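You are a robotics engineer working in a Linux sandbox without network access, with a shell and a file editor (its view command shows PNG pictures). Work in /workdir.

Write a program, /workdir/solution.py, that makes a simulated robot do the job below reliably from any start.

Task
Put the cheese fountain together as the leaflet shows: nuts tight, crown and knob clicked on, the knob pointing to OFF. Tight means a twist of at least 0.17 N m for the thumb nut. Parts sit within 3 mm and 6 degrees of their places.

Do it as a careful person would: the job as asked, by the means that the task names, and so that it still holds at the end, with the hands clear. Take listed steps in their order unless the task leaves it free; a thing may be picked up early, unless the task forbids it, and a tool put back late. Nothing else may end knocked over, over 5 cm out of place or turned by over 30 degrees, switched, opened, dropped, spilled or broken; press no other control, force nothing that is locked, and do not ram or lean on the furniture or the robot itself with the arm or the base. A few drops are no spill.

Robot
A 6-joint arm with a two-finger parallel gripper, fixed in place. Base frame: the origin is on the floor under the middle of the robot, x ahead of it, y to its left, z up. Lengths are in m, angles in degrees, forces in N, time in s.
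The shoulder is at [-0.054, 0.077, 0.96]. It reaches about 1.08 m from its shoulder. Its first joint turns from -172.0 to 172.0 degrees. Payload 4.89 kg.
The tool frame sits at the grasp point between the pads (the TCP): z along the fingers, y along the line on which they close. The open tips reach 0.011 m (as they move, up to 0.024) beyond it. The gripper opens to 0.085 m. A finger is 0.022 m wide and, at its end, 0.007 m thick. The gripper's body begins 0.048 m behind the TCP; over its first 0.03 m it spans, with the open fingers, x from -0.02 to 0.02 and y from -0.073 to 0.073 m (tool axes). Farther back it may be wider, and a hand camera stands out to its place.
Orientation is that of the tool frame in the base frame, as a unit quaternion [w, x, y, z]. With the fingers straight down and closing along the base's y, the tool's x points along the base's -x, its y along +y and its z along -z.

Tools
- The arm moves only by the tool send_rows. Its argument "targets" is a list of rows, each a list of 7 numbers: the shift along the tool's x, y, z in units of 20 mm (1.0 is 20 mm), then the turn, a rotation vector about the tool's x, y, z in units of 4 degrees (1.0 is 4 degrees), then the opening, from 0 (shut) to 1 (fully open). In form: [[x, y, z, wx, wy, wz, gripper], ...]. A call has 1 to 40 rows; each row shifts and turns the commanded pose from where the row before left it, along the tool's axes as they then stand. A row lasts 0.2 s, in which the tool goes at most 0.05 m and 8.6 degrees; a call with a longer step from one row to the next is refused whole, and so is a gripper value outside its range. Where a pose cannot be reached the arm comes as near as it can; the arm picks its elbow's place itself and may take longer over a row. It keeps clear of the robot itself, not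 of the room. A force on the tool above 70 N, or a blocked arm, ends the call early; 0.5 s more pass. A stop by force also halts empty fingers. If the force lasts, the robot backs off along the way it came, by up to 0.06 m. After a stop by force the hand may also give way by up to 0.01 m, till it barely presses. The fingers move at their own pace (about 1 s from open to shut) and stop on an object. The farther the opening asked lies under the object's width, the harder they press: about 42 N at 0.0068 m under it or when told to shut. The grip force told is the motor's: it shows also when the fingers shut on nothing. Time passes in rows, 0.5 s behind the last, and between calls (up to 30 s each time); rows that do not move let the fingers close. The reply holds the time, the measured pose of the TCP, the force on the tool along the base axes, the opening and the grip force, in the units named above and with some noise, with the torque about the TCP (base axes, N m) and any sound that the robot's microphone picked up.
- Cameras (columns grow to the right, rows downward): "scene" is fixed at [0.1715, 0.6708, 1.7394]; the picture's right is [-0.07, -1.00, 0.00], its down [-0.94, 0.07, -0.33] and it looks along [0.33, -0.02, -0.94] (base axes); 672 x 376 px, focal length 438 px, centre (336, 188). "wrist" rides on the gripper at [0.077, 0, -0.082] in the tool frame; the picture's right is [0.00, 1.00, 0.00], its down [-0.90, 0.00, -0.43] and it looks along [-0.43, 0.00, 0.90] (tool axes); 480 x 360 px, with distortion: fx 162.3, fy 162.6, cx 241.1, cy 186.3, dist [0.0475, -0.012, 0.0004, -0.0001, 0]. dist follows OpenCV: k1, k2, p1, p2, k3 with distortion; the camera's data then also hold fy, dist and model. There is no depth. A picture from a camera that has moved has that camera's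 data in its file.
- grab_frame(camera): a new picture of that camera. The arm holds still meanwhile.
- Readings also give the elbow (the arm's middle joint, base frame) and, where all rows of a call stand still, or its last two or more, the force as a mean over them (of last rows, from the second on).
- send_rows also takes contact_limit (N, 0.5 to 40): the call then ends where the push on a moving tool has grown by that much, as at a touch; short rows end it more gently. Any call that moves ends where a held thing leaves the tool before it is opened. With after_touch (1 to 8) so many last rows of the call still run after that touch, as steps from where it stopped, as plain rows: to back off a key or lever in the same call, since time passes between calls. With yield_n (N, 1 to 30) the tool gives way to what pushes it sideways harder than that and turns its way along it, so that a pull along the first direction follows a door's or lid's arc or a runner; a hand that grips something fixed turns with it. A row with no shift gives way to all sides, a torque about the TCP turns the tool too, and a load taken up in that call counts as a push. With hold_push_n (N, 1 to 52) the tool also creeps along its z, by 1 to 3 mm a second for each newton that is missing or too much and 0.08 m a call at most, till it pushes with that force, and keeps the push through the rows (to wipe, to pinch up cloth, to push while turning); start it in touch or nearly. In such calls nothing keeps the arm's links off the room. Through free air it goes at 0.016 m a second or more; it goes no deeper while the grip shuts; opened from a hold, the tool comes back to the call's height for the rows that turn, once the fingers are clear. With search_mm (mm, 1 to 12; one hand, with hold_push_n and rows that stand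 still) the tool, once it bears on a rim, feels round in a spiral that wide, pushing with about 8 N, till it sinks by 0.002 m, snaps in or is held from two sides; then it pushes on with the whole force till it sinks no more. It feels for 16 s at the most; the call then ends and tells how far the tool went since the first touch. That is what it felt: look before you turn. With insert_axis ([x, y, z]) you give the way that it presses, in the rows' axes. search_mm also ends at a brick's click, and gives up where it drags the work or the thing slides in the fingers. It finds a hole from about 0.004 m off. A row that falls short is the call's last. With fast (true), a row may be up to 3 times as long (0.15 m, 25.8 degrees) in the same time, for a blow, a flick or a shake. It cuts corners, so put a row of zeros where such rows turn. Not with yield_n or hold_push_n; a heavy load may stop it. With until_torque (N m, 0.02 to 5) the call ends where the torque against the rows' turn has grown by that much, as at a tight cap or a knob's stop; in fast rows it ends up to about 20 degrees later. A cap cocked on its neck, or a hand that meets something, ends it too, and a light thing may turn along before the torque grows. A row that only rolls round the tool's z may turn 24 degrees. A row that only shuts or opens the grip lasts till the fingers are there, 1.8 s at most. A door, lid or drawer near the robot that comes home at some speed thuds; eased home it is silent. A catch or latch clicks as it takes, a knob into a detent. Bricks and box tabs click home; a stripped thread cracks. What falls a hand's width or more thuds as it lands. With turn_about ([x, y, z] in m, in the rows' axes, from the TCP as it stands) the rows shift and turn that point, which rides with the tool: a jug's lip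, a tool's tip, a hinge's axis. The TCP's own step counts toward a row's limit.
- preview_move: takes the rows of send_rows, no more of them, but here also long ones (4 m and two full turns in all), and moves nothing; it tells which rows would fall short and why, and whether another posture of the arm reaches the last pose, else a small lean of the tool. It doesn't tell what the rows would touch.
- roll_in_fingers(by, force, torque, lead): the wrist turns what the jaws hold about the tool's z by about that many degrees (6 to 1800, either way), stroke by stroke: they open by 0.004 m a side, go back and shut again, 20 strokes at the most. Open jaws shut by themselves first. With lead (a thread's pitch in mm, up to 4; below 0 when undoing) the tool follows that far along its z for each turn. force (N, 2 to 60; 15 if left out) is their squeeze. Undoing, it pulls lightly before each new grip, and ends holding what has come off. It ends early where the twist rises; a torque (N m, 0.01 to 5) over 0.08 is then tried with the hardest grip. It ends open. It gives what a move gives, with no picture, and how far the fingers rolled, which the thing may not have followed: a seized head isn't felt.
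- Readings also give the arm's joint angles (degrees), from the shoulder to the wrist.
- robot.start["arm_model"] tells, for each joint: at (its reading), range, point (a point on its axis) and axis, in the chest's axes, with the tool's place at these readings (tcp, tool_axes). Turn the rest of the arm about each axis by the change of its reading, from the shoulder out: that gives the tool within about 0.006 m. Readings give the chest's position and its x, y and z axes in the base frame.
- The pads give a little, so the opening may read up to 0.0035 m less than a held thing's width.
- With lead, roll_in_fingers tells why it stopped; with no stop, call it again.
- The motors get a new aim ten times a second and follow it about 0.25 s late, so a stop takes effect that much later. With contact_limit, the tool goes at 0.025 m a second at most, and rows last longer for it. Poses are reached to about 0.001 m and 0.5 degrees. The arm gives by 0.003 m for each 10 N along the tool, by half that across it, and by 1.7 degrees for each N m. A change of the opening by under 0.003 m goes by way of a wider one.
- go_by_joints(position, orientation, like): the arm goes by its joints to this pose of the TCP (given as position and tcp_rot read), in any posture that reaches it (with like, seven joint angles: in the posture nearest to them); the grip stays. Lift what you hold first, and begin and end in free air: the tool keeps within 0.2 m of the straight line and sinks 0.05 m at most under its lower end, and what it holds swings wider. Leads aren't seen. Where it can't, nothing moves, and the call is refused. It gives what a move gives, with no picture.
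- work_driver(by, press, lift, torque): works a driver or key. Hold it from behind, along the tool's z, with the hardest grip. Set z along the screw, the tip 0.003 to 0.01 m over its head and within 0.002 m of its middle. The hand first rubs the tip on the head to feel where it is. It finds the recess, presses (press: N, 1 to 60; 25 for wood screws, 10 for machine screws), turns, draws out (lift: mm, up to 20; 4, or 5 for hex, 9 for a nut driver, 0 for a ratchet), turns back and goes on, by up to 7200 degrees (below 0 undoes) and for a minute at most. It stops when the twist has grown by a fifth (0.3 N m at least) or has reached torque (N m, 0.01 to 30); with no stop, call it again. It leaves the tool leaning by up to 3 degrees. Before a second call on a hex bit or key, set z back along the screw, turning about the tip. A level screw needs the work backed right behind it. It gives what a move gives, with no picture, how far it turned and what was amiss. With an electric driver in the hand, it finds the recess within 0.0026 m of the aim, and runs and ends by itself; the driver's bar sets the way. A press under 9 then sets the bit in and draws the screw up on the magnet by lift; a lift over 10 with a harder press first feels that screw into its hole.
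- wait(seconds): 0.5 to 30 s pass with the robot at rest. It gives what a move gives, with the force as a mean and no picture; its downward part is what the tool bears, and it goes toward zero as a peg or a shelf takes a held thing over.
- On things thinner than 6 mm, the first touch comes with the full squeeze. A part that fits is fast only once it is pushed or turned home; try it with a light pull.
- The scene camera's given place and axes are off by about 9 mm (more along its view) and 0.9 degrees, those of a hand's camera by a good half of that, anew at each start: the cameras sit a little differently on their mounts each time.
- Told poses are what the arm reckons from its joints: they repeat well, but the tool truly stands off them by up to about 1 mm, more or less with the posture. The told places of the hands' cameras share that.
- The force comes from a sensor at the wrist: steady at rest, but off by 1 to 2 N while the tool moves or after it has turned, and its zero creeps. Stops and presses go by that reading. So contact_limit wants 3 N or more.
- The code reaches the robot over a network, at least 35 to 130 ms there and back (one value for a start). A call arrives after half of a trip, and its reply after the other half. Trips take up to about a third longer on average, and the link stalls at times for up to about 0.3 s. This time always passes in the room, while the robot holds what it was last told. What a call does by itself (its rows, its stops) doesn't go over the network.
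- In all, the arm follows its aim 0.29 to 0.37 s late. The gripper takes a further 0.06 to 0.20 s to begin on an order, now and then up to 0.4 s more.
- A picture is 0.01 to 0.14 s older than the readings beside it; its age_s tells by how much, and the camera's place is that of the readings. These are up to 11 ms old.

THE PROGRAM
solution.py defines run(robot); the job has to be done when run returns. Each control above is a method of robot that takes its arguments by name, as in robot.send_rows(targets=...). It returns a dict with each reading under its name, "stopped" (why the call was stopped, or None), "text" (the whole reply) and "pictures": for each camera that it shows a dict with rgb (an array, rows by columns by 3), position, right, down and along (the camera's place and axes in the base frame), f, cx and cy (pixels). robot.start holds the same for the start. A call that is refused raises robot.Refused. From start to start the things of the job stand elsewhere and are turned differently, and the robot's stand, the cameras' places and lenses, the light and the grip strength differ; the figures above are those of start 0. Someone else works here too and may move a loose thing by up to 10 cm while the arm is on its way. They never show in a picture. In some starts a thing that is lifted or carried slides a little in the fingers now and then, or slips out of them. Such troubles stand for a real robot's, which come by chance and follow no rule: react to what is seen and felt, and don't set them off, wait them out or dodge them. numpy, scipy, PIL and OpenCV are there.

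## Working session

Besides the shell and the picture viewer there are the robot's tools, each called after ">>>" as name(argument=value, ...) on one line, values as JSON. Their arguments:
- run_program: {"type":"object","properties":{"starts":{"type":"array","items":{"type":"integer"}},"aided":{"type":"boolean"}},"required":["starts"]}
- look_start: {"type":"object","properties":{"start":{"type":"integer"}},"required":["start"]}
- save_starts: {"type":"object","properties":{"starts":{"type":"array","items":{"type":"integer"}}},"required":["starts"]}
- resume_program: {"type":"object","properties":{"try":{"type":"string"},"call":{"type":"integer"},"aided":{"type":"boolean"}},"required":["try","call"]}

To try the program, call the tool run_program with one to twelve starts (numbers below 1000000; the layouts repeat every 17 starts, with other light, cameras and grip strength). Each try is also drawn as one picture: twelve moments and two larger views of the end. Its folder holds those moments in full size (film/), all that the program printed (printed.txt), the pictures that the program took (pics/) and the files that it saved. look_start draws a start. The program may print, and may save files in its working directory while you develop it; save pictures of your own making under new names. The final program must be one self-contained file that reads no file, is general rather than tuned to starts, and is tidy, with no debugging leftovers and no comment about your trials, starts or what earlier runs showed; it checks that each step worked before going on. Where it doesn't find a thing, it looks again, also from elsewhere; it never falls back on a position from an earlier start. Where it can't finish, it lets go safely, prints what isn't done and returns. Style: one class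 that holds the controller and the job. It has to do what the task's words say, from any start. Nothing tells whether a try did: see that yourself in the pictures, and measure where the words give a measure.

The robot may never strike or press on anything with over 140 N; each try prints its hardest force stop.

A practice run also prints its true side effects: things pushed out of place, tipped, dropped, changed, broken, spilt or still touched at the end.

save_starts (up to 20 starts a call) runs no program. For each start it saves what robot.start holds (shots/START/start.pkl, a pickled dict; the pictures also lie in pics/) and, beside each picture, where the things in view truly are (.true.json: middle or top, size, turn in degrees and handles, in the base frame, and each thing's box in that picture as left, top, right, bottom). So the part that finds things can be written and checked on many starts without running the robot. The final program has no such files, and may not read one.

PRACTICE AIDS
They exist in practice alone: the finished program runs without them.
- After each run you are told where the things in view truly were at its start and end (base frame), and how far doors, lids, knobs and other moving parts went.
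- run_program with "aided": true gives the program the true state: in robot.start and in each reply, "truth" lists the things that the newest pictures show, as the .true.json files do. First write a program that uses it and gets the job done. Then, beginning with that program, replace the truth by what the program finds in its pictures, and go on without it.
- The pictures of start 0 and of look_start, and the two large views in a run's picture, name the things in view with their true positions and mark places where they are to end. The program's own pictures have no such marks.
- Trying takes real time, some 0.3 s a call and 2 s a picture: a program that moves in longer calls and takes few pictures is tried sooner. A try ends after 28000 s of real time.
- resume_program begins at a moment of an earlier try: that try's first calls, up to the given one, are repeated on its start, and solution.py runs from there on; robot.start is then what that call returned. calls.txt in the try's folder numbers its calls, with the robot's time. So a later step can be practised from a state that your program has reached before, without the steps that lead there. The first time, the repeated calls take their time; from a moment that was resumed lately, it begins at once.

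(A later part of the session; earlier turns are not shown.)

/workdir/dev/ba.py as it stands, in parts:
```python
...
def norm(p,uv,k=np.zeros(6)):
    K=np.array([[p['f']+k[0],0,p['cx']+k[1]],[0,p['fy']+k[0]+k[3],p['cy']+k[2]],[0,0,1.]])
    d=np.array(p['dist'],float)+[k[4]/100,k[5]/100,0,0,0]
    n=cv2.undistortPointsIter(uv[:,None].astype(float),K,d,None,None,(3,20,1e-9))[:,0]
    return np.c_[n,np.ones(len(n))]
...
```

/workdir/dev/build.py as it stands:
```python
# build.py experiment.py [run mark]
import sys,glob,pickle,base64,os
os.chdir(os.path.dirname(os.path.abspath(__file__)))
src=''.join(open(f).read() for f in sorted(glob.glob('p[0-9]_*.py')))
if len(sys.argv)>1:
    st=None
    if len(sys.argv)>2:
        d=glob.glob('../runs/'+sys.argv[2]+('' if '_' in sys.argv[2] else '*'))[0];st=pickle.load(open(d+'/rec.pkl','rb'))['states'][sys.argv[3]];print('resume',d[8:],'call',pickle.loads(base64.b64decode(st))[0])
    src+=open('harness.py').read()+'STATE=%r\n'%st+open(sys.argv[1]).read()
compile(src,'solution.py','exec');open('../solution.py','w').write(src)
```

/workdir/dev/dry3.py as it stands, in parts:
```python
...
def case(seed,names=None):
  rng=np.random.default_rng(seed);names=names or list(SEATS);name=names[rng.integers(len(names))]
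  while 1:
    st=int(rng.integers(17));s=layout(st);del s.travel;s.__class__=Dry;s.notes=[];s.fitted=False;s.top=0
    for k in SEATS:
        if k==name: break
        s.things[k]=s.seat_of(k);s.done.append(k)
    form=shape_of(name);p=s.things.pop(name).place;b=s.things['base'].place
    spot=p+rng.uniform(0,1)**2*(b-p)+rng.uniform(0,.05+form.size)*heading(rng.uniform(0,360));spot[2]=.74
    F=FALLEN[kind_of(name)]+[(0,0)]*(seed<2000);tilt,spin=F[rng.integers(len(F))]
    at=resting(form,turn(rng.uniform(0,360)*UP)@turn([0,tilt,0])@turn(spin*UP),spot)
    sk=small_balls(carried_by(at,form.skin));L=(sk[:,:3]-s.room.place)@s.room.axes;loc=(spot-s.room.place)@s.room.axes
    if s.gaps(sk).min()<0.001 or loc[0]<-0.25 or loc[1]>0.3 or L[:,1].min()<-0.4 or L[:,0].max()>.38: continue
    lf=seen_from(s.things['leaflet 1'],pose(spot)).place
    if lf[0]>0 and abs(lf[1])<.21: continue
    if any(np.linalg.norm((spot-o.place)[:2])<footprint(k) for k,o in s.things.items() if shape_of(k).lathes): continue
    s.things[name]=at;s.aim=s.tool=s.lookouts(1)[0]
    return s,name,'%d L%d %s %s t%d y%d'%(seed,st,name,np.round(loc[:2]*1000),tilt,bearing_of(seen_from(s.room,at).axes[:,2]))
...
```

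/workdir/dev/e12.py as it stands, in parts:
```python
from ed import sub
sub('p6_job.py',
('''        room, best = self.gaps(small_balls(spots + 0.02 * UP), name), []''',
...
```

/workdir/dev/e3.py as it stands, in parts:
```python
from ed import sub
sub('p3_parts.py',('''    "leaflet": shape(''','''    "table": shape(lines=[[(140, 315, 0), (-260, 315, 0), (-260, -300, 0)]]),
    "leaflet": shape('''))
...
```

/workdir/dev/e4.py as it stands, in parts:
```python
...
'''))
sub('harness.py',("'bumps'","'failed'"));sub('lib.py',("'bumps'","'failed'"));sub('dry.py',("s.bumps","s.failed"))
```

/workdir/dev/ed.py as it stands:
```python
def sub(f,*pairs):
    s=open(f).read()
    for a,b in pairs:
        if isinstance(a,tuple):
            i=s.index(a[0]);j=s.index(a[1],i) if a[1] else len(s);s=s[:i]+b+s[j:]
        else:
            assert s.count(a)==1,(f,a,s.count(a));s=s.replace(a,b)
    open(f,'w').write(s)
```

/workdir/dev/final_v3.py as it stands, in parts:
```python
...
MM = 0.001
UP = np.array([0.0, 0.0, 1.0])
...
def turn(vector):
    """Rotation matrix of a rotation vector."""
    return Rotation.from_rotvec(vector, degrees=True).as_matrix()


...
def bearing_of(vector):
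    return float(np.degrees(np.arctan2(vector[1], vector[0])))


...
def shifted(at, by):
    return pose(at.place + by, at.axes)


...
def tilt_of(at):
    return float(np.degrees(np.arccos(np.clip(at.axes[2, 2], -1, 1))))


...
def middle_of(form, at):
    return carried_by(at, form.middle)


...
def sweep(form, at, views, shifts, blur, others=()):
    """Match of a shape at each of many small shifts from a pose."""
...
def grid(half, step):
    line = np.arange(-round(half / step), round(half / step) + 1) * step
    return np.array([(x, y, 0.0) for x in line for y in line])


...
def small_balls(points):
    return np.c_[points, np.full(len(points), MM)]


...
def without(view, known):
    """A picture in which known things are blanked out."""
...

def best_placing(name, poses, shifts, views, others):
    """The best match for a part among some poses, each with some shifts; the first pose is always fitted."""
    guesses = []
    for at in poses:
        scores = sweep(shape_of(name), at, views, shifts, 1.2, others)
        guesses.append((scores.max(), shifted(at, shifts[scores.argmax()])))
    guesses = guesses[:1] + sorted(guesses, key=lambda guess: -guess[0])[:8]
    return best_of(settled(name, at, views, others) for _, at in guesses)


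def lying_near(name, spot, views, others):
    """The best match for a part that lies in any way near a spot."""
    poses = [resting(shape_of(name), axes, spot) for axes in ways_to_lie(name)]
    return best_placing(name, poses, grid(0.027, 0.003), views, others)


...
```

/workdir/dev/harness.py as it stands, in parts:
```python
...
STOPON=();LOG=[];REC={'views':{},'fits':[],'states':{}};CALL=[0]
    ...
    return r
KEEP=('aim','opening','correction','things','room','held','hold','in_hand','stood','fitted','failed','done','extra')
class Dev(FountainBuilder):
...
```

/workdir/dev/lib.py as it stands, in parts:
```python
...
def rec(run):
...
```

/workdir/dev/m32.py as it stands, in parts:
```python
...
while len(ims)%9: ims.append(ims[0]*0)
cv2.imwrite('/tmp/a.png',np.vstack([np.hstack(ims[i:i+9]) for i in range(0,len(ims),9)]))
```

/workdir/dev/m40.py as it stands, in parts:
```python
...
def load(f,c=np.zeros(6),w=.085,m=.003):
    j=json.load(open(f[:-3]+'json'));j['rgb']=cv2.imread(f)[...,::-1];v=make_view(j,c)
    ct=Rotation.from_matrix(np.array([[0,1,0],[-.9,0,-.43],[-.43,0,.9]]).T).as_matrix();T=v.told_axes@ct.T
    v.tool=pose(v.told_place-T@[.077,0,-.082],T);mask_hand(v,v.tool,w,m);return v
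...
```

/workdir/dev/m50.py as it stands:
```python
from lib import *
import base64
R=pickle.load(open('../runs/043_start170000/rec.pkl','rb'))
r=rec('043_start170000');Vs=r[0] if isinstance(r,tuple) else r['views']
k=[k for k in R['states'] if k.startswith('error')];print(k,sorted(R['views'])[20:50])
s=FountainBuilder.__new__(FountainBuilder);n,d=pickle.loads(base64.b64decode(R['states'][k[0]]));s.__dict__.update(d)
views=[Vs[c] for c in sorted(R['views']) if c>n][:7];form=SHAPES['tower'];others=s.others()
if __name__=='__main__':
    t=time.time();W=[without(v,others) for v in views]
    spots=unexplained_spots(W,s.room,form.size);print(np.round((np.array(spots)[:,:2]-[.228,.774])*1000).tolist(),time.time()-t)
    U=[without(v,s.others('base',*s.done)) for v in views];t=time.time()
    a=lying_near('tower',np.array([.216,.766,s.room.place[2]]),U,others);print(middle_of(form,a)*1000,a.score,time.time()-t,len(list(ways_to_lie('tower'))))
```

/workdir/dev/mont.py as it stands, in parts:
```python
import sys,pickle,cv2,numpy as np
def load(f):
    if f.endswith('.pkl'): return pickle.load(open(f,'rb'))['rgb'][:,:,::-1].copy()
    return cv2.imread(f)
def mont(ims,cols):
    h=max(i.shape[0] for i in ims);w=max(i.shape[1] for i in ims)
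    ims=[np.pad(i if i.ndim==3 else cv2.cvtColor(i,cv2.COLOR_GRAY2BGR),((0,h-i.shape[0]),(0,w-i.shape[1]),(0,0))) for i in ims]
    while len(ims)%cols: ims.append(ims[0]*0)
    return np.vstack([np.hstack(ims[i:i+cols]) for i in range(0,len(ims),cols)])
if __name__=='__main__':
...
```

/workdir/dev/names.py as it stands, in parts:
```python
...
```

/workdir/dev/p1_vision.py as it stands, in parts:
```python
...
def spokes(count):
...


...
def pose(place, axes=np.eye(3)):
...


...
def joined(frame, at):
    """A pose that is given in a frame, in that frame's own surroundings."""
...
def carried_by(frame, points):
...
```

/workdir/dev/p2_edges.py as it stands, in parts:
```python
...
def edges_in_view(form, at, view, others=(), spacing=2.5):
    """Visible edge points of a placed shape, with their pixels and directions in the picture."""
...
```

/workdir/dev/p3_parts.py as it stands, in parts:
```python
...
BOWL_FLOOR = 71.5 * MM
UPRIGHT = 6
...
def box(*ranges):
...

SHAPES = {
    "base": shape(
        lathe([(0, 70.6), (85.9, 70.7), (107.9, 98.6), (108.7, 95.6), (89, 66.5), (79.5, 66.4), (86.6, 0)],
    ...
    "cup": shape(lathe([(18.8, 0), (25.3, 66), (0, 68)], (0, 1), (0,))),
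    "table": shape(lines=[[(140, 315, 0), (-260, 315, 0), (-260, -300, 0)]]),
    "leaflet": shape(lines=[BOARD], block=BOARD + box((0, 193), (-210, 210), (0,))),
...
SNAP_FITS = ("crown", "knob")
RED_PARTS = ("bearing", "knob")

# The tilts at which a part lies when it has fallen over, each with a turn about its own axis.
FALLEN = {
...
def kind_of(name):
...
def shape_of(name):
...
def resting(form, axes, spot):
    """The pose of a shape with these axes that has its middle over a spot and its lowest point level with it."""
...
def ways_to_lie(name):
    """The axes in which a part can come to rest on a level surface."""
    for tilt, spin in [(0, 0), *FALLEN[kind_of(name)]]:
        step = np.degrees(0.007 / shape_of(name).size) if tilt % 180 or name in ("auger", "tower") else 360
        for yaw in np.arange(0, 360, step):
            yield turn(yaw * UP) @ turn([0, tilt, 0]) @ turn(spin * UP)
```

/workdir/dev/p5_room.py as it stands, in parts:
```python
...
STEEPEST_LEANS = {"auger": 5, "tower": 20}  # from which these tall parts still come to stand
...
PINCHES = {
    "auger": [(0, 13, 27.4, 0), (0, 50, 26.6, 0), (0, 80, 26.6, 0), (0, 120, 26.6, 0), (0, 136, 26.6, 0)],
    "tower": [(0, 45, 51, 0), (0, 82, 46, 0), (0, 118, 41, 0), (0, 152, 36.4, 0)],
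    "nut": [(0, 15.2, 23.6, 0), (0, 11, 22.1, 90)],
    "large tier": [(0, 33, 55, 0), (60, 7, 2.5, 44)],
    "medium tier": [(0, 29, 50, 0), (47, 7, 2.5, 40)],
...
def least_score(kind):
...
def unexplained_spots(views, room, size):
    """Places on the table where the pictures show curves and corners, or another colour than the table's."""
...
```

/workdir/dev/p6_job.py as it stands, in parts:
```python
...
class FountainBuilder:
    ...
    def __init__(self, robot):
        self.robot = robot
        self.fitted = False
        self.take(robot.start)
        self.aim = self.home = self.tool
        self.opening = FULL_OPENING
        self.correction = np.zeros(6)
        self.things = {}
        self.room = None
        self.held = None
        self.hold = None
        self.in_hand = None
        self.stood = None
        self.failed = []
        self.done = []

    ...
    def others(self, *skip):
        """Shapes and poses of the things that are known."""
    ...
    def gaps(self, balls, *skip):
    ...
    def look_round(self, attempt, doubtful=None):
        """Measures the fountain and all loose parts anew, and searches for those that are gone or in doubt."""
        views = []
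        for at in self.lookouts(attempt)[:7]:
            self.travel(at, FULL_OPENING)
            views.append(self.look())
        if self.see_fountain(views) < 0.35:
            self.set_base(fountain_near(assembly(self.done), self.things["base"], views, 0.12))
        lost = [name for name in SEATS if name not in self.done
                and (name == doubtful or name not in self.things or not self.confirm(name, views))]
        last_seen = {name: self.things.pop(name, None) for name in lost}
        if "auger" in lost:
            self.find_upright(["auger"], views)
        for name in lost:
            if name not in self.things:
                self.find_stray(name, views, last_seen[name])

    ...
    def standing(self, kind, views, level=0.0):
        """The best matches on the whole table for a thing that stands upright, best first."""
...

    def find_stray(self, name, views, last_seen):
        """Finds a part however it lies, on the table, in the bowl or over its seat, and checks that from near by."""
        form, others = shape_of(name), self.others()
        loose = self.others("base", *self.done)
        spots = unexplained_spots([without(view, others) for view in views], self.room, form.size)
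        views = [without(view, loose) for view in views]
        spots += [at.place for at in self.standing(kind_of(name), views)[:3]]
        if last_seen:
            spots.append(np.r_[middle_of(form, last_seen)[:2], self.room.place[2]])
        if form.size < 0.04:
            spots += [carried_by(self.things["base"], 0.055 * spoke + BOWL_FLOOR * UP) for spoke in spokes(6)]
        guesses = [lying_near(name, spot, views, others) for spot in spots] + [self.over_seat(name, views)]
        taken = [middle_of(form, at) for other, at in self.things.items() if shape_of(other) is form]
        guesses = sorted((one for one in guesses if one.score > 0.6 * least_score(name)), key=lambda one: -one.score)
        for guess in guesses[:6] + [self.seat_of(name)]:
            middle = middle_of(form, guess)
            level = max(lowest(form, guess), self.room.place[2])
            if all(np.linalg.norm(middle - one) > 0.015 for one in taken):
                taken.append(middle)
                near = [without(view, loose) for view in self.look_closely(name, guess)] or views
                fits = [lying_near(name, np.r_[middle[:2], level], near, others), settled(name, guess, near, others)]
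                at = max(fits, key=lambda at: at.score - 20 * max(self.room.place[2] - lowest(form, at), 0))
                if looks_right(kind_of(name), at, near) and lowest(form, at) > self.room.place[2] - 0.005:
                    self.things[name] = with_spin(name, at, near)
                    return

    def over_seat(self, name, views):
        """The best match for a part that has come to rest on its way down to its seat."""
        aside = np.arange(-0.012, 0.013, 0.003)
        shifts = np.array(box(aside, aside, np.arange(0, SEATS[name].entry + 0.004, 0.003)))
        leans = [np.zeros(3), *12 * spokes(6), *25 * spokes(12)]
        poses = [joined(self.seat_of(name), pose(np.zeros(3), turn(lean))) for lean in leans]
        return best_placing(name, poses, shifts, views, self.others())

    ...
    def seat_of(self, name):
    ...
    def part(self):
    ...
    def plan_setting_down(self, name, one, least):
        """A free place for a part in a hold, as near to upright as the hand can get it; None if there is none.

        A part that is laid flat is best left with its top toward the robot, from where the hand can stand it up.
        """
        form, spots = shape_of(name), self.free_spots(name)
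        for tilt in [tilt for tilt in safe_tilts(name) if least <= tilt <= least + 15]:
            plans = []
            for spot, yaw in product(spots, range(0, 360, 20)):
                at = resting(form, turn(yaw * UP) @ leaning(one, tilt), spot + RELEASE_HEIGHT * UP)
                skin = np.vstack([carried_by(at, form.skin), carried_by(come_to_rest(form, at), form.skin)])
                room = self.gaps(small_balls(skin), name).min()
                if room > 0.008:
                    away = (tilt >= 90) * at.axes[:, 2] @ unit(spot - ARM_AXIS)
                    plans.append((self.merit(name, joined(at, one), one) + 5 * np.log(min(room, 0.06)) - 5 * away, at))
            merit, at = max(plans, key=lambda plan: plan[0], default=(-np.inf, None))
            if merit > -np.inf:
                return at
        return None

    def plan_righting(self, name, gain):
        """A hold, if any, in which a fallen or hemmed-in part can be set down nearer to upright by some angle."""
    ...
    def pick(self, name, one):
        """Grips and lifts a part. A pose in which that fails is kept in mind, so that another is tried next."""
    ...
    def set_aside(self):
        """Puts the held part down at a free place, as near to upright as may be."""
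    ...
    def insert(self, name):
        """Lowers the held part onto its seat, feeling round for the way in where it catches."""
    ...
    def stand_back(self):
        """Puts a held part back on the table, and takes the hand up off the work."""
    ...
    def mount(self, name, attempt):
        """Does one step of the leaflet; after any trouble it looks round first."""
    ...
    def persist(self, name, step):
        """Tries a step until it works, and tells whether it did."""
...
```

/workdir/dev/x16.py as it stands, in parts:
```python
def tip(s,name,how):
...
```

```bash
cd /workdir/dev; F=$(grep -l "^def best_placing" p[0-9]_*.py); cat > e13.py <<E
from ed import sub
sub('$F',
(('def best_placing','    guesses = guesses[:1]'),'''def best_placing(name, placings, views, others):
    """The best match for a part among some poses, each with its shifts; the first pose is always fitted."""
    guesses = []
    for at, shifts in placings:
        scores = sweep(shape_of(name), at, views, shifts, 1.2, others)
        guesses.append((scores.max(), shifted(at, shifts[scores.argmax()])))
'''),
('''    """The best match for a part that lies in any way near a spot."""
    poses = [resting(shape_of(name), axes, spot) for axes in ways_to_lie(name)]
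    return best_placing(name, poses, grid(0.027, 0.003), views, others)
''','''    """The best match for a part that lies in any way near a spot; a tall one may reach there with one end."""
    patch = grid(0.027, 0.003)
    strip = np.array(box(range(-90, 91, 6), range(-27, 28, 3), [0])) * MM
    poses = [resting(shape_of(name), axes, spot) for axes in ways_to_lie(name)]
    shifts = [strip @ turn(bearing_of(at.axes[:, 2]) * UP).T if name in STEEPEST_LEANS and tilt_of(at) > UPRIGHT
              else patch for at in poses]
    return best_placing(name, zip(poses, shifts), views, others)
'''))
sub('p6_job.py',
('''        return best_placing(name, poses, shifts, views, self.others())''','''        return best_placing(name, [(at, shifts) for at in poses], views, self.others())'''),
('''        self.things = {}
        self.room = None
''','''        self.things = {}
        self.last_seen = {}
        self.room = None
'''),
('''                self.held = None
                raise RuntimeError("it slipped''','''                self.last_seen[self.held], self.held = self.part(), None
                raise RuntimeError("it slipped'''),
('''        last_seen = {name: self.things.pop(name, None) for name in lost}
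''','''        self.last_seen.update({name: self.things.pop(name) for name in lost if name in self.things})
'''),
('''self.find_stray(name, views, last_seen[name])''','''self.find_stray(name, views)'''),
('''def find_stray(self, name, views, last_seen):''','''def find_stray(self, name, views):'''),
('''        if last_seen:
            spots.append(np.r_[middle_of(form, last_seen)[:2], self.room.place[2]])''','''        if name in self.last_seen:
            spots.append(np.r_[middle_of(form, self.last_seen[name])[:2], self.room.place[2]])'''),
('''                room = self.gaps(small_balls(skin), name).min()
''','''                ahead, left, _ = ((skin - self.room.place) @ self.room.axes - TABLE_CORNER).T
                room = min(self.gaps(small_balls(skin), name).min(), ahead.min() / 2, -left.max() / 2)
'''))
sub('p3_parts.py',('''
SHAPES = {''','''TABLE_CORNER = np.array([-260, 315, 0]) * MM  # from the middle of the kit's work area

SHAPES = {'''),('(-260, 315, 0), (-260, -300, 0)','TABLE_CORNER / MM, (-260, -300, 0)'))
sub('harness.py',("KEEP=('aim',","KEEP=('aim','last_seen',"))
E
python3 e13.py; grep -n -B3 -A3 "^TABLE_CORNER" p3_parts.py; cat > m51.py <<'E'
from m50 import *
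U=[without(v,s.others('base',*s.done)) for v in views];t=time.time()
a=lying_near('tower',np.array([.228+float(sys.argv[1]),.774+float(sys.argv[2]),s.room.place[2]]),U,others);print(middle_of(form,a)*1000,a.score,time.time()-t)
E
export OMP_NUM_THREADS=1 OPENBLAS_NUM_THREADS=1; (timeout 80 python3 m51.py .091 .003 | tail -1) & timeout 80 python3 -m cProfile -s tottime m51.py -0.079 -0.032 | sed -n 2,16p | cut -c1-150; wait; sed -n 124,136p final_v3.py; sed -n 283,289p final_v3.py
```

```text
22-
23-FLIGHT = [13.9 * heading(360 / 14 * height) + height * UP for height in np.arange(34, 152.5, 0.7)]
24-BOARD = [(0, 210, 4), (150.5, 210, 264.5), (150.5, -210, 264.5), (0, -210, 4), (0, 210, 4)]
25:TABLE_CORNER = np.array([-260, 315, 0]) * MM  # from the middle of the kit's work area
26-
27-SHAPES = {
28-    "base": shape(
[226.95 774.   766.87] 0.40640068316385813 19.166641235351562
         4361968 function calls (4340678 primitive calls) in 22.434 seconds

   Ordered by: internal time

   ncalls  tottime  percall  cumtime  percall filename:lineno(function)
     7806    4.869    0.001    6.267    0.001 p2_edges.py:42(hidden)
     8561    3.270    0.000    3.741    0.000 p1_vision.py:124(project)
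     5344    2.029    0.000    2.029    0.000 {remap}
   243748    1.397    0.000    1.397    0.000 {method 'reduce' of 'numpy.ufunc' objects}
      297    1.276    0.004   15.846    0.053 p2_edges.py:213(sweep)
     2625    1.038    0.000    6.200    0.002 p2_edges.py:67(outline)
      384    0.869    0.002    0.869    0.002 {imdecode}
     2625    0.536    0.000   10.907    0.004 p2_edges.py:95(visible_edges)
    23775    0.505    0.000    0.690    0.000 _index_tricks_impl.py:344(__getitem__)
[226.95 773.93 766.97] 0.40471007668673314 23.15619421005249
def project(view, points):
    """Pixels of points; those that the lens cannot show land far outside the picture."""
    local = (points - view.place) @ view.axes
    depth = np.maximum(local[..., 2], 1e-4)
    x, y = local[..., 0] / depth, local[..., 1] / depth
    r2 = np.minimum(x * x + y * y, 4.0)
    k1, k2, p1, p2, k3 = view.dist
    gain = 1 + r2 * (k1 + r2 * (k2 + r2 * k3))
    shear = 2 * (p1 * np.clip(y, -2, 2) + p2 * np.clip(x, -2, 2))
    flat = np.stack([x * (gain + shear) + p2 * r2, y * (gain + shear) + p1 * r2], -1)
    return np.clip(flat * view.focal + view.centre, -9000, 9000)


def agreement(view, pixels, along, blur):
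    """How well the picture's edges at these pixels run in the given directions, from -1 to 1."""
    grain = sample(grain_map(view, blur), pixels)
    x, y = along[..., 0], along[..., 1]
    return grain[..., 0] * (x * x - y * y) + grain[..., 1] * 2 * x * y
```

```bash
cd /workdir/dev; F=$(grep -l "^def best_placing" p[0-9]_*.py); cat > e14.py <<E
from ed import sub
sub('$F',
('box(range(-90, 91, 6), range(-27, 28, 3), [0])','box(np.r_[-90:-27:6, -27:28:3, 30:91:6], range(-27, 28, 3), [0])'),
('if name in STEEPEST_LEANS and','if name in TALL_PARTS and'))
sub('p3_parts.py',('name in ("auger", "tower")','name in TALL_PARTS'),('''RED_PARTS = ("bearing", "knob")
''','''RED_PARTS = ("bearing", "knob")
TALL_PARTS = ("auger", "tower")
'''))
sub('p6_job.py',
(('    def find_stray','            middle = middle_of(form, guess)'),'''    def stray_guesses(self, name, views):
        """Poses in which a lost part may be, on the table, in the bowl or over its seat, the likeliest first."""
        form, others, guesses = shape_of(name), self.others(), []
        spots = unexplained_spots([without(view, others) for view in views], self.room, form.size)
        views = [without(view, self.others("base", *self.done)) for view in views]
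        if name in self.last_seen:
            spot = np.r_[middle_of(form, self.last_seen[name])[:2], self.room.place[2]]
            guesses.append(lying_near(name, spot, views, others))
            if name in TALL_PARTS and guesses[0].score > least_score(name):
                yield guesses[0]
        spots += [at.place for at in self.standing(kind_of(name), views)[:3]]
        if form.size < 0.04:
            spots += [carried_by(self.things["base"], 0.055 * spoke + BOWL_FLOOR * UP) for spoke in spokes(6)]
        guesses += [lying_near(name, spot, views, others) for spot in spots] + [self.over_seat(name, views)]
        guesses = [one for one in guesses if one.score > 0.6 * least_score(name)]
        yield from sorted(guesses, key=lambda one: -one.score)[:6]
        yield self.seat_of(name)

    def find_stray(self, name, views):
        """Finds a part however it lies, checking each guess from near by."""
        form, others = shape_of(name), self.others()
        loose = self.others("base", *self.done)
        taken = [middle_of(form, at) for other, at in self.things.items() if shape_of(other) is form]
        for guess in self.stray_guesses(name, views):
'''))
E
python3 e14.py; grep -n -A3 "^def least_score" p[0-9]_*.py; sed -i 's/s.notes=\[\];s.fitted=False/s.notes=[];s.last_seen={};s.fitted=False/' dry3.py
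sed -n 112,118p ../runs/043_start170000/calls.txt
cat > x19.py <<'E'
ATTEMPTS=2;STOPON=('nowhere',)
def experiment(s):
    s.last_seen['tower']=joined(s.tool,s.in_hand)
    print(s.persist("tower",lambda a:s.mount("tower",a+1)))
E
python3 build.py x19.py 043_start170000 error116
export OMP_NUM_THREADS=1 OPENBLAS_NUM_THREADS=1; nohup sh -c "timeout 300 python3 dry3.py 2000 240 tower > /tmp/b.txt 2>&1; timeout 200 python3 dry3.py 5000 150 > /tmp/a.txt 2>&1" >/dev/null 2>&1 &
```

```text
p5_room.py:192:def least_score(kind):
p5_room.py-193-    return {"tower": 0.28, "auger": 0.2}.get(kind, 0.36)
p5_room.py-194-
p5_room.py-195-
112 307.9 s grab_frame
113 310.4 s send_rows
114 313.4 s send_rows
115 313.4 s grab_frame
116 313.5 s grab_frame
117 314.8 s send_rows
118 317.8 s send_rows
resume 043_start170000 call 116
```

```bash
cd /workdir; tail -4 solution.py | cut -c1-150; cat /tmp/b.txt | cut -c1-170; echo; cat /tmp/a.txt | grep -c "^ok"; grep -v "^ok" /tmp/a.txt | cut -c1-200; head -1 /tmp/a.txt
```

```text
ATTEMPTS=2;STOPON=('nowhere',)
def experiment(s):
    s.last_seen['tower']=joined(s.tool,s.in_hand)
    print(s.persist("tower",lambda a:s.mount("tower",a+1)))
ok   2000 L4 tower [  69. -125.] t107 y-172 107>5>0 10s
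ok   2001 L12 tower [ -20. -158.] t107 y127 107>15>0 12s
ok   2002 L1 tower [ 153. -212.] t93 y82 93>5>0 6s
ok   2003 L6 tower [  84. -231.] t107 y-26 107>20>0 5s
ok   2004 L12 tower [ -11. -240.] t107 y152 107>5>0 18s
ok   2005 L6 tower [  90. -128.] t107 y-175 107>15>0 15s
ok   2006 L2 tower [ 110. -111.] t107 y61 107>90>108HIT 108>0>0 18s
ok   2007 L14 tower [  42. -129.] t93 y-136 93>0>0 10s
ok   2008 L5 tower [ 276. -207.] t107 y167 107>0>0 5s
ok   2009 L1 tower [ 118. -154.] t107 y-50 107>5>0 9s
ok   2010 L2 tower [ 132. -265.] t93 y-9 93>90>93 93>0>0 32s
ok   2011 L4 tower [  88. -195.] t93 y-112 93>0>0 10s
ok   2012 L12 tower [ 188. -214.] t107 y-162 107>5>0 16s
ok   2013 L8 tower [ 133. -244.] t93 y-103 93>5>0 7s
ok   2014 L6 tower [  83. -241.] t93 y100 93>10>0 8s
ok   2015 L5 tower [ 169. -181.] t107 y18 107>90>108HIT 108>0>0 19s
ok   2016 L1 tower [ 139. -159.] t93 y-32 93>15>0 18s
ok   2017 L15 tower [ 135. -123.] t107 y154 107>10>0 12s
ok   2018 L4 tower [  19. -113.] t93 y28 93>90>92 92>5>0 17s

17
ok   5000 L11 large tier [  7. 175.] t180 y-127 180>55>0 13s
```

>>> resume_program(try="043_start170000", call=116)

```text
start 170000: the program ran to its end; ended at 557 s after 68 calls; force stops 0; side effects: fountain tower on the floor; picture: runs/044_start170000/film.png
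truly, at the start (base frame, m): fountain base middle [0.465, 0.741, 0.789], turned -45.0 degrees; auger middle [0.667, 0.576, 0.839], turned -48.0 degrees; fountain tower middle [0.698, 0.658, 0.824], turned -42.0 degrees; large fountain tier middle [0.387, 0.94, 0.758], turned -45.0 degrees; medium fountain tier middle [0.265, 0.866, 0.756], turned -44.0 degrees; small fountain tier middle [0.279, 0.708, 0.755], turned -46.0 degrees; auger bearing middle [0.584, 0.477, 0.757], turned 8.0 degrees; thumb nut middle [0.494, 0.497, 0.751], turned 20.0 degrees; thumb nut middle [0.494, 0.563, 0.751], turned 146.0 degrees; fountain crown middle [0.583, 0.628, 0.753], turned -60.0 degrees; heat knob middle [0.383, 0.575, 0.749], turned -103.0 degrees
truly, at the end (base frame, m): fountain base middle [0.46, 0.764, 0.789], turned -65.0 degrees; auger middle [0.482, 0.774, 0.9], turned -58.0 degrees; large fountain tier middle [0.387, 0.94, 0.758], turned -45.0 degrees; medium fountain tier middle [0.265, 0.866, 0.756], turned -44.0 degrees; small fountain tier middle [0.279, 0.708, 0.755], turned -46.0 degrees; thumb nut middle [0.494, 0.497, 0.751], turned 20.0 degrees; thumb nut middle [0.494, 0.563, 0.751], turned 146.0 degrees; fountain crown middle [0.583, 0.628, 0.753], turned -60.0 degrees; heat knob middle [0.375, 0.558, 0.749], turned -110.0 degrees; hot dip cup middle [0.6, 0.38, 0.774], turned 5.0 degrees; auger rest middle [0.667, 0.576, 0.754], turned -48.0 degrees; mild dip cup middle [0.665, 0.438, 0.774], turned 105.0 degrees; mild dip cup middle [0.723, 0.507, 0.774], turned 55.0 degrees; tasting spoon middle [0.704, 0.308, 0.793], turned -45.0 degrees; hot dip cup middle [0.79, 0.568, 0.774], turned -45.0 degrees; tasting spoon middle [0.731, 0.281,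 0.793], turned -45.0 degrees
truly, parts that move: mini oven timer dial turns from 0 (shut) to 270 (open) degrees: 0 at the start, 0 to 0 on the way, 0 at the end
in report
    if any(w in str(e) for w in STOPON): raise KeyboardInterrupt(str(e))
                                         ^^^^^^^^^^^^^^^^^^^^^^^^^^^^^^^
KeyboardInterrupt: it is nowhere to be seen
```

```bash
cd /workdir/dev; python3 build.py; grep -v "fit confirm\|look_round" ../runs/044_start170000/log.txt | awk '{print} /ERROR/{n++; if(n==1) c=4} c>0{c--; if(c==0) exit}' | cut -c1-230; cat > /tmp/m2.py <<'E'
import sys;sys.path.insert(0,'/workdir/dev')
from lib import *
R=rec('044_start170000');e=int([k for k in R['states'] if k.startswith('error')][0][5:]);C=[c for c in sorted(R['views']) if c<=e][-8:];ims=[]
for c in C:
    v=R['views'][c];im=np.ascontiguousarray(v.rgb[...,::-1])
    for k,p,a,cs,sc,who in R['fits']:
        if k=='tower' and cs[-1]==c:
            for q in edges_in_view(SHAPES[k],pose(p,a),v)[1]: cv2.circle(im,tuple(int(x) for x in q),0,(0,255,0),-1)
    im=cv2.resize(im,(400,300),interpolation=cv2.INTER_AREA);cv2.putText(im,str(c),(3,16),0,0.6,(0,255,0),2);ims.append(im)
cv2.imwrite('/tmp/a.png',mont(ims,4))
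E
python3 /tmp/m2.py
```

```text
== MARK before tower 116
#117 313s set_opening<stand_back 1  [ 55.2 808.5 959.9] F [-0.09, -0.37, -0.43] T [0.01, 0.01, -0.02] w8.0 g0  
#118 316s slide<stand_back 9 {'contact_limit': 15} [  55.5  808.6 1009.8] F [-0.3, -0.1, 0.1] T [0.01, -0.02, 0.0] w8.0 g0  
   fit see_fountain base [120, 122, 124, 126, 128, 130, 132] [481.2 767.9 741.6] t[-0. -0.] y46.3 s0.21 d [-0.2 10.   0.1]
#133 370s travel<look_closely 16  [ 43.8 701.6 940.1] F [1.0, -3.1, 2.1] T [0.41, 0.12, -0.01] w85.2 g0  
#135 376s travel<look_closely 26  [ 58.1 682.  919.9] F [-0.5, 0.7, 3.3] T [-0.07, -0.06, 0.01] w85.2 g0  
#137 380s travel<look_closely 17  [ 72.8 699.5 920.1] F [-1.3, 2.8, 2.8] T [-0.24, -0.14, 0.14] w85.2 g0  
LOOKS tower False [134, 136, 138] [123.3 624.3 773.2] t[-40.2  40.5] y-225.5 s0.14 95
#139 395s travel<look_closely 40  [746.5 485.9 914.6] F [1.1, -5.2, 1.6] T [0.62, 0.05, -0.09] w85.2 g0  
#140 396s travel<look_closely 1  [747.3 485.6 915.7] F [1.6, -5.4, 1.2] T [0.65, 0.12, -0.09] w85.2 g0  
#142 400s travel<look_closely 18  [738.1 463.  915.2] F [0.1, -0.7, 2.9] T [0.07, 0.05, 0.0] w85.2 g0  
#144 404s travel<look_closely 17  [760.9 460.6 915. ] F [-1.4, 2.2, 3.3] T [-0.26, -0.15, 0.06] w85.2 g0  
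LOOKS tower False [141, 143, 145] [746.2 453.6 768.8] t[ 41.6 -39.4] y-43.5 s0.16 90
#146 416s travel<look_closely 25  [-48.4 688.  977.3] F [1.1, -3.3, 2.1] T [0.44, 0.15, 0.01] w85.2 g0  
#148 420s travel<look_closely 18  [-31.5 670.1 977.1] F [-0.8, 1.5, 3.0] T [-0.18, -0.07, 0.02] w85.2 g0  
#150 424s travel<look_closely 17  [-19.2 689.1 976.8] F [-1.6, 2.8, 3.1] T [-0.24, -0.21, 0.11] w85.2 g0  
LOOKS tower False [147, 149, 151] [-10.8 663.6 747. ] t[ 0. -0.] y-135.2 s0.12 0
#152 438s travel<look_closely 35  [  64.8  805.1 1096. ] F [1.1, -3.2, 1.9] T [0.4, 0.12, -0.02] w85.2 g0  
#154 442s travel<look_closely 18  [ 78.7 815.4 976.1] F [-0.4, 0.8, 2.9] T [-0.07, -0.01, 0.02] w85.2 g0  
#156 446s travel<look_closely 17  [ 93.8 832.7 976.1] F [-1.0, 2.4, 2.5] T [-0.21, -0.1, 0.11] w85.2 g0  
LOOKS tower False [153, 155, 157] [ 81.6 824.7 742.9] t[ 0. -0.] y-138.4 s0.04 0
#158 460s travel<look_closely 40  [798.4 458.7 934.9] F [1.4, -5.0, 1.7] T [0.59, 0.1, -0.11] w85.2 g0  
#159 461s travel<look_closely 1  [798.2 458.9 934.9] F [1.45, -4.94, 1.54] T [0.64, 0.12, -0.11] w85.2 g0  
#161 465s travel<look_closely 18  [848.1 474.1 935.2] F [-0.4, -1.4, 2.7] T [0.18, -0.03, 0.01] w85.2 g0  
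#163 469s travel<look_closely 17  [818.8 441.  935.5] F [-1.2, 1.5, 3.1] T [-0.13, -0.13, 0.05] w85.2 g0  
LOOKS tower False [160, 162, 164] [838.7 556.7 808.2] t[ 40.2 -37.8] y-154.4 s0.20 106
#165 482s travel<look_closely 35  [511.6 260.  917.1] F [1.8, -5.0, 1.3] T [0.59, 0.15, -0.1] w85.2 g0  
#167 487s travel<look_closely 18  [501.1 238.7 917.1] F [-0.1, -0.9, 2.4] T [0.12, 0.01, 0.0] w85.2 g0  
#169 491s travel<look_closely 17  [523.3 233.8 916.9] F [-1.5, 2.1, 3.5] T [-0.23, -0.18, 0.05] w85.2 g0  
LOOKS tower False [166, 168, 170] [566.3 304.3 769.1] t[-39.9 -41. ] y-134.2 s0.18 93
#171 503s travel<look_closely 29  [ 443.5  732.4 1045.7] F [0.9, -4.5, 1.8] T [0.56, 0.04, -0.03] w85.2 g0  
#173 508s travel<look_closely 18  [ 474.8  760.3 1045.3] F [-0.5, 0.2, 2.8] T [-0.03, -0.01, 0.0] w85.2 g0  
#175 512s travel<look_closely 17  [ 471.1  726.2 1045.5] F [-1.4, 2.6, 2.6] T [-0.26, -0.14, 0.12] w85.2 g0  
LOOKS tower False [172, 174, 176] [629.  793.5 875.8] t[-55.2   4.7] y85.2 s0.09 105
STRAY tower False
#177 548s travel<look_closely 35  [363.7 569.2 807.8] F [1.3, -4.2, 2.0] T [0.53, 0.13, -0.03] w85.2 g0  
#179 552s travel<look_closely 18  [366.5 545.3 807.8] F [-0.7, 0.7, 2.9] T [-0.1, -0.01, 0.0] w85.2 g0  
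#181 556s travel<look_closely 17  [387.5 553.2 808.1] F [-1.7, 2.8, 3.2] T [-0.27, -0.21, 0.11] w85.2 g0  
LOOKS knob True [178, 180, 182] [374.  558.3 740.9] t[-0.  0.] y0.0 s0.60 0
STRAY knob ('[374.  558.3 740.9] t[-0.  0.] y-20.5 s0.60', 0, array([374., 558., 750.]))
ERROR tower it is nowhere to be seen
== MARK error184 184
Traceback (most recent call last):
  File "solution.py", line 1918, in step2
```

View /tmp/a.png

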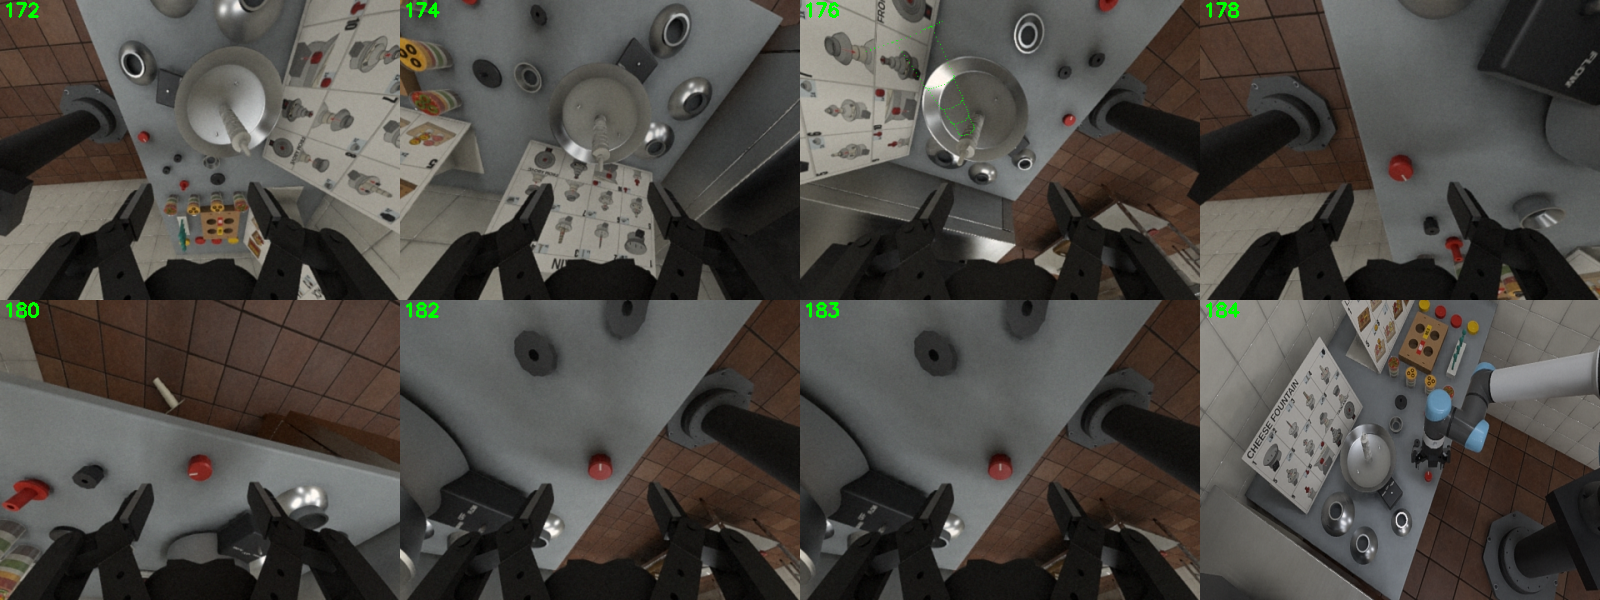

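```bash
cd /workdir/dev; python3 build.py; cp ../solution.py final_v4.py; python3 - <<'E'
import pickle,base64
d=pickle.load(open('s170000.pkl','rb'))[0]
open('x18.py','w').write('ATTEMPTS=3;STOPON=("nowhere",)\ndef experiment(s):\n    s.__dict__.update(pickle.loads(base64.b64decode(%r)));CALL[0]=48\n    del s.things["tower"];s.last_seen["tower"]=pose(s.tool.place-.14*UP)\n    print(s.persist("tower",lambda a:s.mount("tower",a+1)))\n'%base64.b64encode(pickle.dumps(d)).decode())
E
python3 build.py x18.py
```

```text
(no output)
```

>>> resume_program(try="042_start170000", call=48)

```text
start 170000: the program ran to its end; ended at 223 s after 42 calls; force stops 0; side effects: none; picture: runs/045_start170000/film.png
truly, at the start (base frame, m): fountain base middle [0.465, 0.741, 0.789], turned -45.0 degrees; auger middle [0.667, 0.576, 0.839], turned -48.0 degrees; fountain tower middle [0.698, 0.658, 0.824], turned -42.0 degrees; large fountain tier middle [0.387, 0.94, 0.758], turned -45.0 degrees; medium fountain tier middle [0.265, 0.866, 0.756], turned -44.0 degrees; small fountain tier middle [0.279, 0.708, 0.755], turned -46.0 degrees; auger bearing middle [0.584, 0.477, 0.757], turned 8.0 degrees; thumb nut middle [0.494, 0.497, 0.751], turned 20.0 degrees; thumb nut middle [0.494, 0.563, 0.751], turned 146.0 degrees; fountain crown middle [0.583, 0.628, 0.753], turned -60.0 degrees; heat knob middle [0.383, 0.575, 0.749], turned -103.0 degrees
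truly, at the end (base frame, m): fountain base middle [0.465, 0.741, 0.789], turned -45.0 degrees; auger middle [0.482, 0.759, 0.9], turned -45.0 degrees; fountain tower middle [0.483, 0.759, 0.894], turned -45.0 degrees; large fountain tier middle [0.387, 0.94, 0.758], turned -45.0 degrees; medium fountain tier middle [0.265, 0.866, 0.756], turned -44.0 degrees; small fountain tier middle [0.279, 0.708, 0.755], turned -46.0 degrees; thumb nut middle [0.494, 0.497, 0.751], turned 20.0 degrees; thumb nut middle [0.494, 0.563, 0.751], turned 146.0 degrees; heat knob middle [0.383, 0.575, 0.749], turned -103.0 degrees; fountain leaflet middle [0.636, 0.965, 0.873], turned -48.0 degrees; mild dip cup middle [0.723, 0.507, 0.774], turned 55.0 degrees; hot dip cup middle [0.79, 0.568, 0.774], turned -45.0 degrees; mild dip cup middle [0.665, 0.438, 0.774], turned 105.0 degrees
truly, parts that move: mini oven timer dial turns from 0 (shut) to 270 (open) degrees: 0 at the start, 0 to 0 on the way, 0 at the end
True
```

```bash
cd /workdir/dev; python3 build.py; cmp ../solution.py final_v4.py && echo plain; grep "RIGHT\|STRAY\|ERROR\|LOOKS\|SLID\|LETGO\|MEM\|CHECK\|stopped\|CONTACT" ../runs/045_start170000/log.txt | cut -c1-190; diff final_v3.py final_v4.py | grep "^>" ; awk 'length>120' final_v4.py; python3 names.py 2>&1 | tail -3
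```

```text
plain
LOOKS tower True [66, 68, 70] [481.2 758.4 826.7] t[0. 0.] y49.4 s0.53 0
STRAY tower ('[481.2 758.4 826.7] t[0. 0.] y49.4 s0.53', 0, array([481., 758., 911.]))
#87 219s sink<insert 14 {'contact_limit': 6} [476.9 749.9 973.5] F [-0.3, -0.5, -0.4] T [0.05, -0.03, 0.02] w36.0 g37 stopped in row 14: CONTACT 
LETGO tower [ 0.2 -0.8 -0.4]
CHECK tower True 223s [ 0.   0.  -0.2] t[-0. -0.] y-0.6
MEM 264 CPU 183
> TABLE_CORNER = np.array([-260, 315, 0]) * MM  # from the middle of the kit's work area
>     "table": shape(lines=[[(140, 315, 0), TABLE_CORNER / MM, (-260, -300, 0)]]),
> TALL_PARTS = ("auger", "tower")
>         step = np.degrees(0.007 / shape_of(name).size) if tilt % 180 or name in TALL_PARTS else 360
> STEEPEST_LEANS = {"auger": 5, "tower": 20}  # from which these tall parts still come to stand
>     "auger": [(0, 13, 27.4, 0), (0, 50, 26.6, 0), (0, 80, 26.6, 0), (0, 120, 26.6, 0), (0, 136, 26.6, 0)],
>     "tower": [(0, 45, 51, 0), (0, 82, 46, 0), (0, 118, 41, 0), (0, 152, 36.4, 0)],
> def safe_tilts(name):
>     """The tilts at which a part may be let go. A tall one that cannot be stood up is laid flat, not left to topple."""
>     return [tilt for tilt in range(0, 181, 5) if not STEEPEST_LEANS.get(name, 90) < tilt < 90]
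> 
> 
> def come_to_rest(form, at):
>     """Where a shape ends that is let go leaning: unless it nearly lies, it tips upright about its lowest point."""
>     skin = carried_by(at, form.skin)
>     swing = tilt_of(at) * (tilt_of(at) < 62) * unit(np.cross(at.axes[:, 2], UP))
>     return swung(at, swing, skin[skin[:, 2].argmin()])
> 
> 
>     for tilt in safe_tilts(name):
> def way_up(tool, centre, dodge, level, hang):
>     """Way points from a pose up to a level, where the hand may be let hang. With a dodge, a pose that lies
>     beside the centre first steps away from it, at that angle."""
>     if hang:
>         points.append(hanging(points[-1]))
> def hanging(tool):
>     """The pose at the same place with the fingers straight down and the last joint about as it is."""
>     arm = arm_posture(pose(tool.place, hand_axes(0, 0)))
>     return within_reach(pose(tool.place, hand_axes(arm.roll - np.clip(arm_posture(tool).roll, -155, 155), 0)))
> 
> 
> def best_placing(name, placings, views, others):
>     """The best match for a part among some poses, each with its shifts; the first pose is always fitted."""
>     for at, shifts in placings:
>     """The best match for a part that lies in any way near a spot; a tall one may reach there with one end."""
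>     patch = grid(0.027, 0.003)
>     strip = np.array(box(np.r_[-90:-27:6, -27:28:3, 30:91:6], range(-27, 28, 3), [0])) * MM
>     shifts = [strip @ turn(bearing_of(at.axes[:, 2]) * UP).T if name in TALL_PARTS and tilt_of(at) > UPRIGHT
>               else patch for at in poses]
>     return best_placing(name, zip(poses, shifts), views, others)
>         self.last_seen = {}
>                 self.last_seen[self.held], self.held = self.part(), None
>         """Way points of the lowest free way to a pose. A hand that cannot swing round as it leans is let hang first."""
>         for hang, (first, last), level in product((False, True), DODGES, levels):
>             up, down = way_up(start, centre, first, level, hang), way_up(goal, centre, last, level, hang)[::-1]
>         self.last_seen.update({name: self.things.pop(name) for name in lost if name in self.things})
>                 self.find_stray(name, views)
>     def stray_guesses(self, name, views):
>         """Poses in which a lost part may be, on the table, in the bowl or over its seat, the likeliest first."""
>         form, others, guesses = shape_of(name), self.others(), []
>         views = [without(view, self.others("base", *self.done)) for view in views]
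>         if name in self.last_seen:
>             spot = np.r_[middle_of(form, self.last_seen[name])[:2], self.room.place[2]]
>             guesses.append(lying_near(name, spot, views, others))
>             if name in TALL_PARTS and guesses[0].score > least_score(name):
>                 yield guesses[0]
>         guesses += [lying_near(name, spot, views, others) for spot in spots] + [self.over_seat(name, views)]
>         guesses = [one for one in guesses if one.score > 0.6 * least_score(name)]
>         yield from sorted(guesses, key=lambda one: -one.score)[:6]
>         yield self.seat_of(name)
> 
>     def find_stray(self, name, views):
>         """Finds a part however it lies, checking each guess from near by."""
>         form, others = shape_of(name), self.others()
>         loose = self.others("base", *self.done)
>         for guess in self.stray_guesses(name, views):
>         return best_placing(name, [(at, shifts) for at in poses], views, self.others())
>         spots = spots[np.linalg.norm(spots - self.things["base"].place, axis=1) > BOWL_RADIUS]
>         for _ in range(12):
>             room[np.linalg.norm(spots - best[-1], axis=1) < 0.045] = -1
>         """A free place for a part in a hold, as near to upright as the hand can get it; None if there is none.
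> 
>         A part that is laid flat is best left with its top toward the robot, from where the hand can stand it up.
>         """
>         for tilt in [tilt for tilt in safe_tilts(name) if least <= tilt <= least + 15]:
>                 skin = np.vstack([carried_by(at, form.skin), carried_by(come_to_rest(form, at), form.skin)])
>                 ahead, left, _ = ((skin - self.room.place) @ self.room.axes - TABLE_CORNER).T
>                 room = min(self.gaps(small_balls(skin), name).min(), ahead.min() / 2, -left.max() / 2)
>                 if room > 0.008:
>                     away = (tilt >= 90) * at.axes[:, 2] @ unit(spot - ARM_AXIS)
>                     plans.append((self.merit(name, joined(at, one), one) + 5 * np.log(min(room, 0.06)) - 5 * away, at))
>             lever = abs(carried_by(pinch, pinch.pads) - shape_of(name).middle)[2]
>                     awkward = least / 3 + lever / 0.02 + abs(one.pads[0]) / 0.007 + ((180 - tilt_of(tool)) / 40) ** 2
>         name, one = self.held, moved_hold(self.hold, seen_from(self.part(), self.tool))
>         least = least_tilt(name, one)
>         at = self.plan_setting_down(name, one, least) or self.plan_setting_down(name, one, 90) or self.stood
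>         self.things[name] = come_to_rest(shape_of(name), self.things[name])
>             rise = np.clip(SAFE_HEIGHT - self.aim.place[2], 0, 0.05)
>             self.slide(within_reach(shifted(self.aim, rise * UP)), contact_limit=15)
unused {'run'}
undefined attrs set() unused methods {'build', '__init__'}
```

```bash
cd /workdir/dev; python3 - <<'E'
s=open('x16.py').read();s=s[:s.index('def experiment')]
s+='''ATTEMPTS=2;STOPON=('nowhere','no room')
_way_up=way_up
def way_up(tool,c,d,l,hang): return _way_up(tool,c,d,l,hang!=(tilt_of(tool)<120))
PLANS={(.698,.658):('tower',0),(.529,.64):('auger',0),(.747,.656):('auger',4)}
def experiment(s):
    s.persist('base',s.survey);p=s.things['tower'].place[:2]
    name,k=PLANS[min(PLANS,key=lambda k:np.linalg.norm(p-k))];PINCHES[name]=PINCHES[name][k:k+1]
    tip(s,name,90)
    for k in range(2):
        one=s.plan_righting(name,45) or s.plan_righting(name,-15)
        s.pick(name,one);s.set_aside();s.stand_back();s.look_round(k,name)
        print(name,'tilt',round(tilt_of(s.things[name])))
        if tilt_of(s.things[name])<UPRIGHT: break
        PINCHES[name]=[(0,50,26.6,0)] if name=='auger' else PINCHES[name]
'''
open('x20.py','w').write(s)
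E
python3 build.py x20.py
```

```text
(no output)
```

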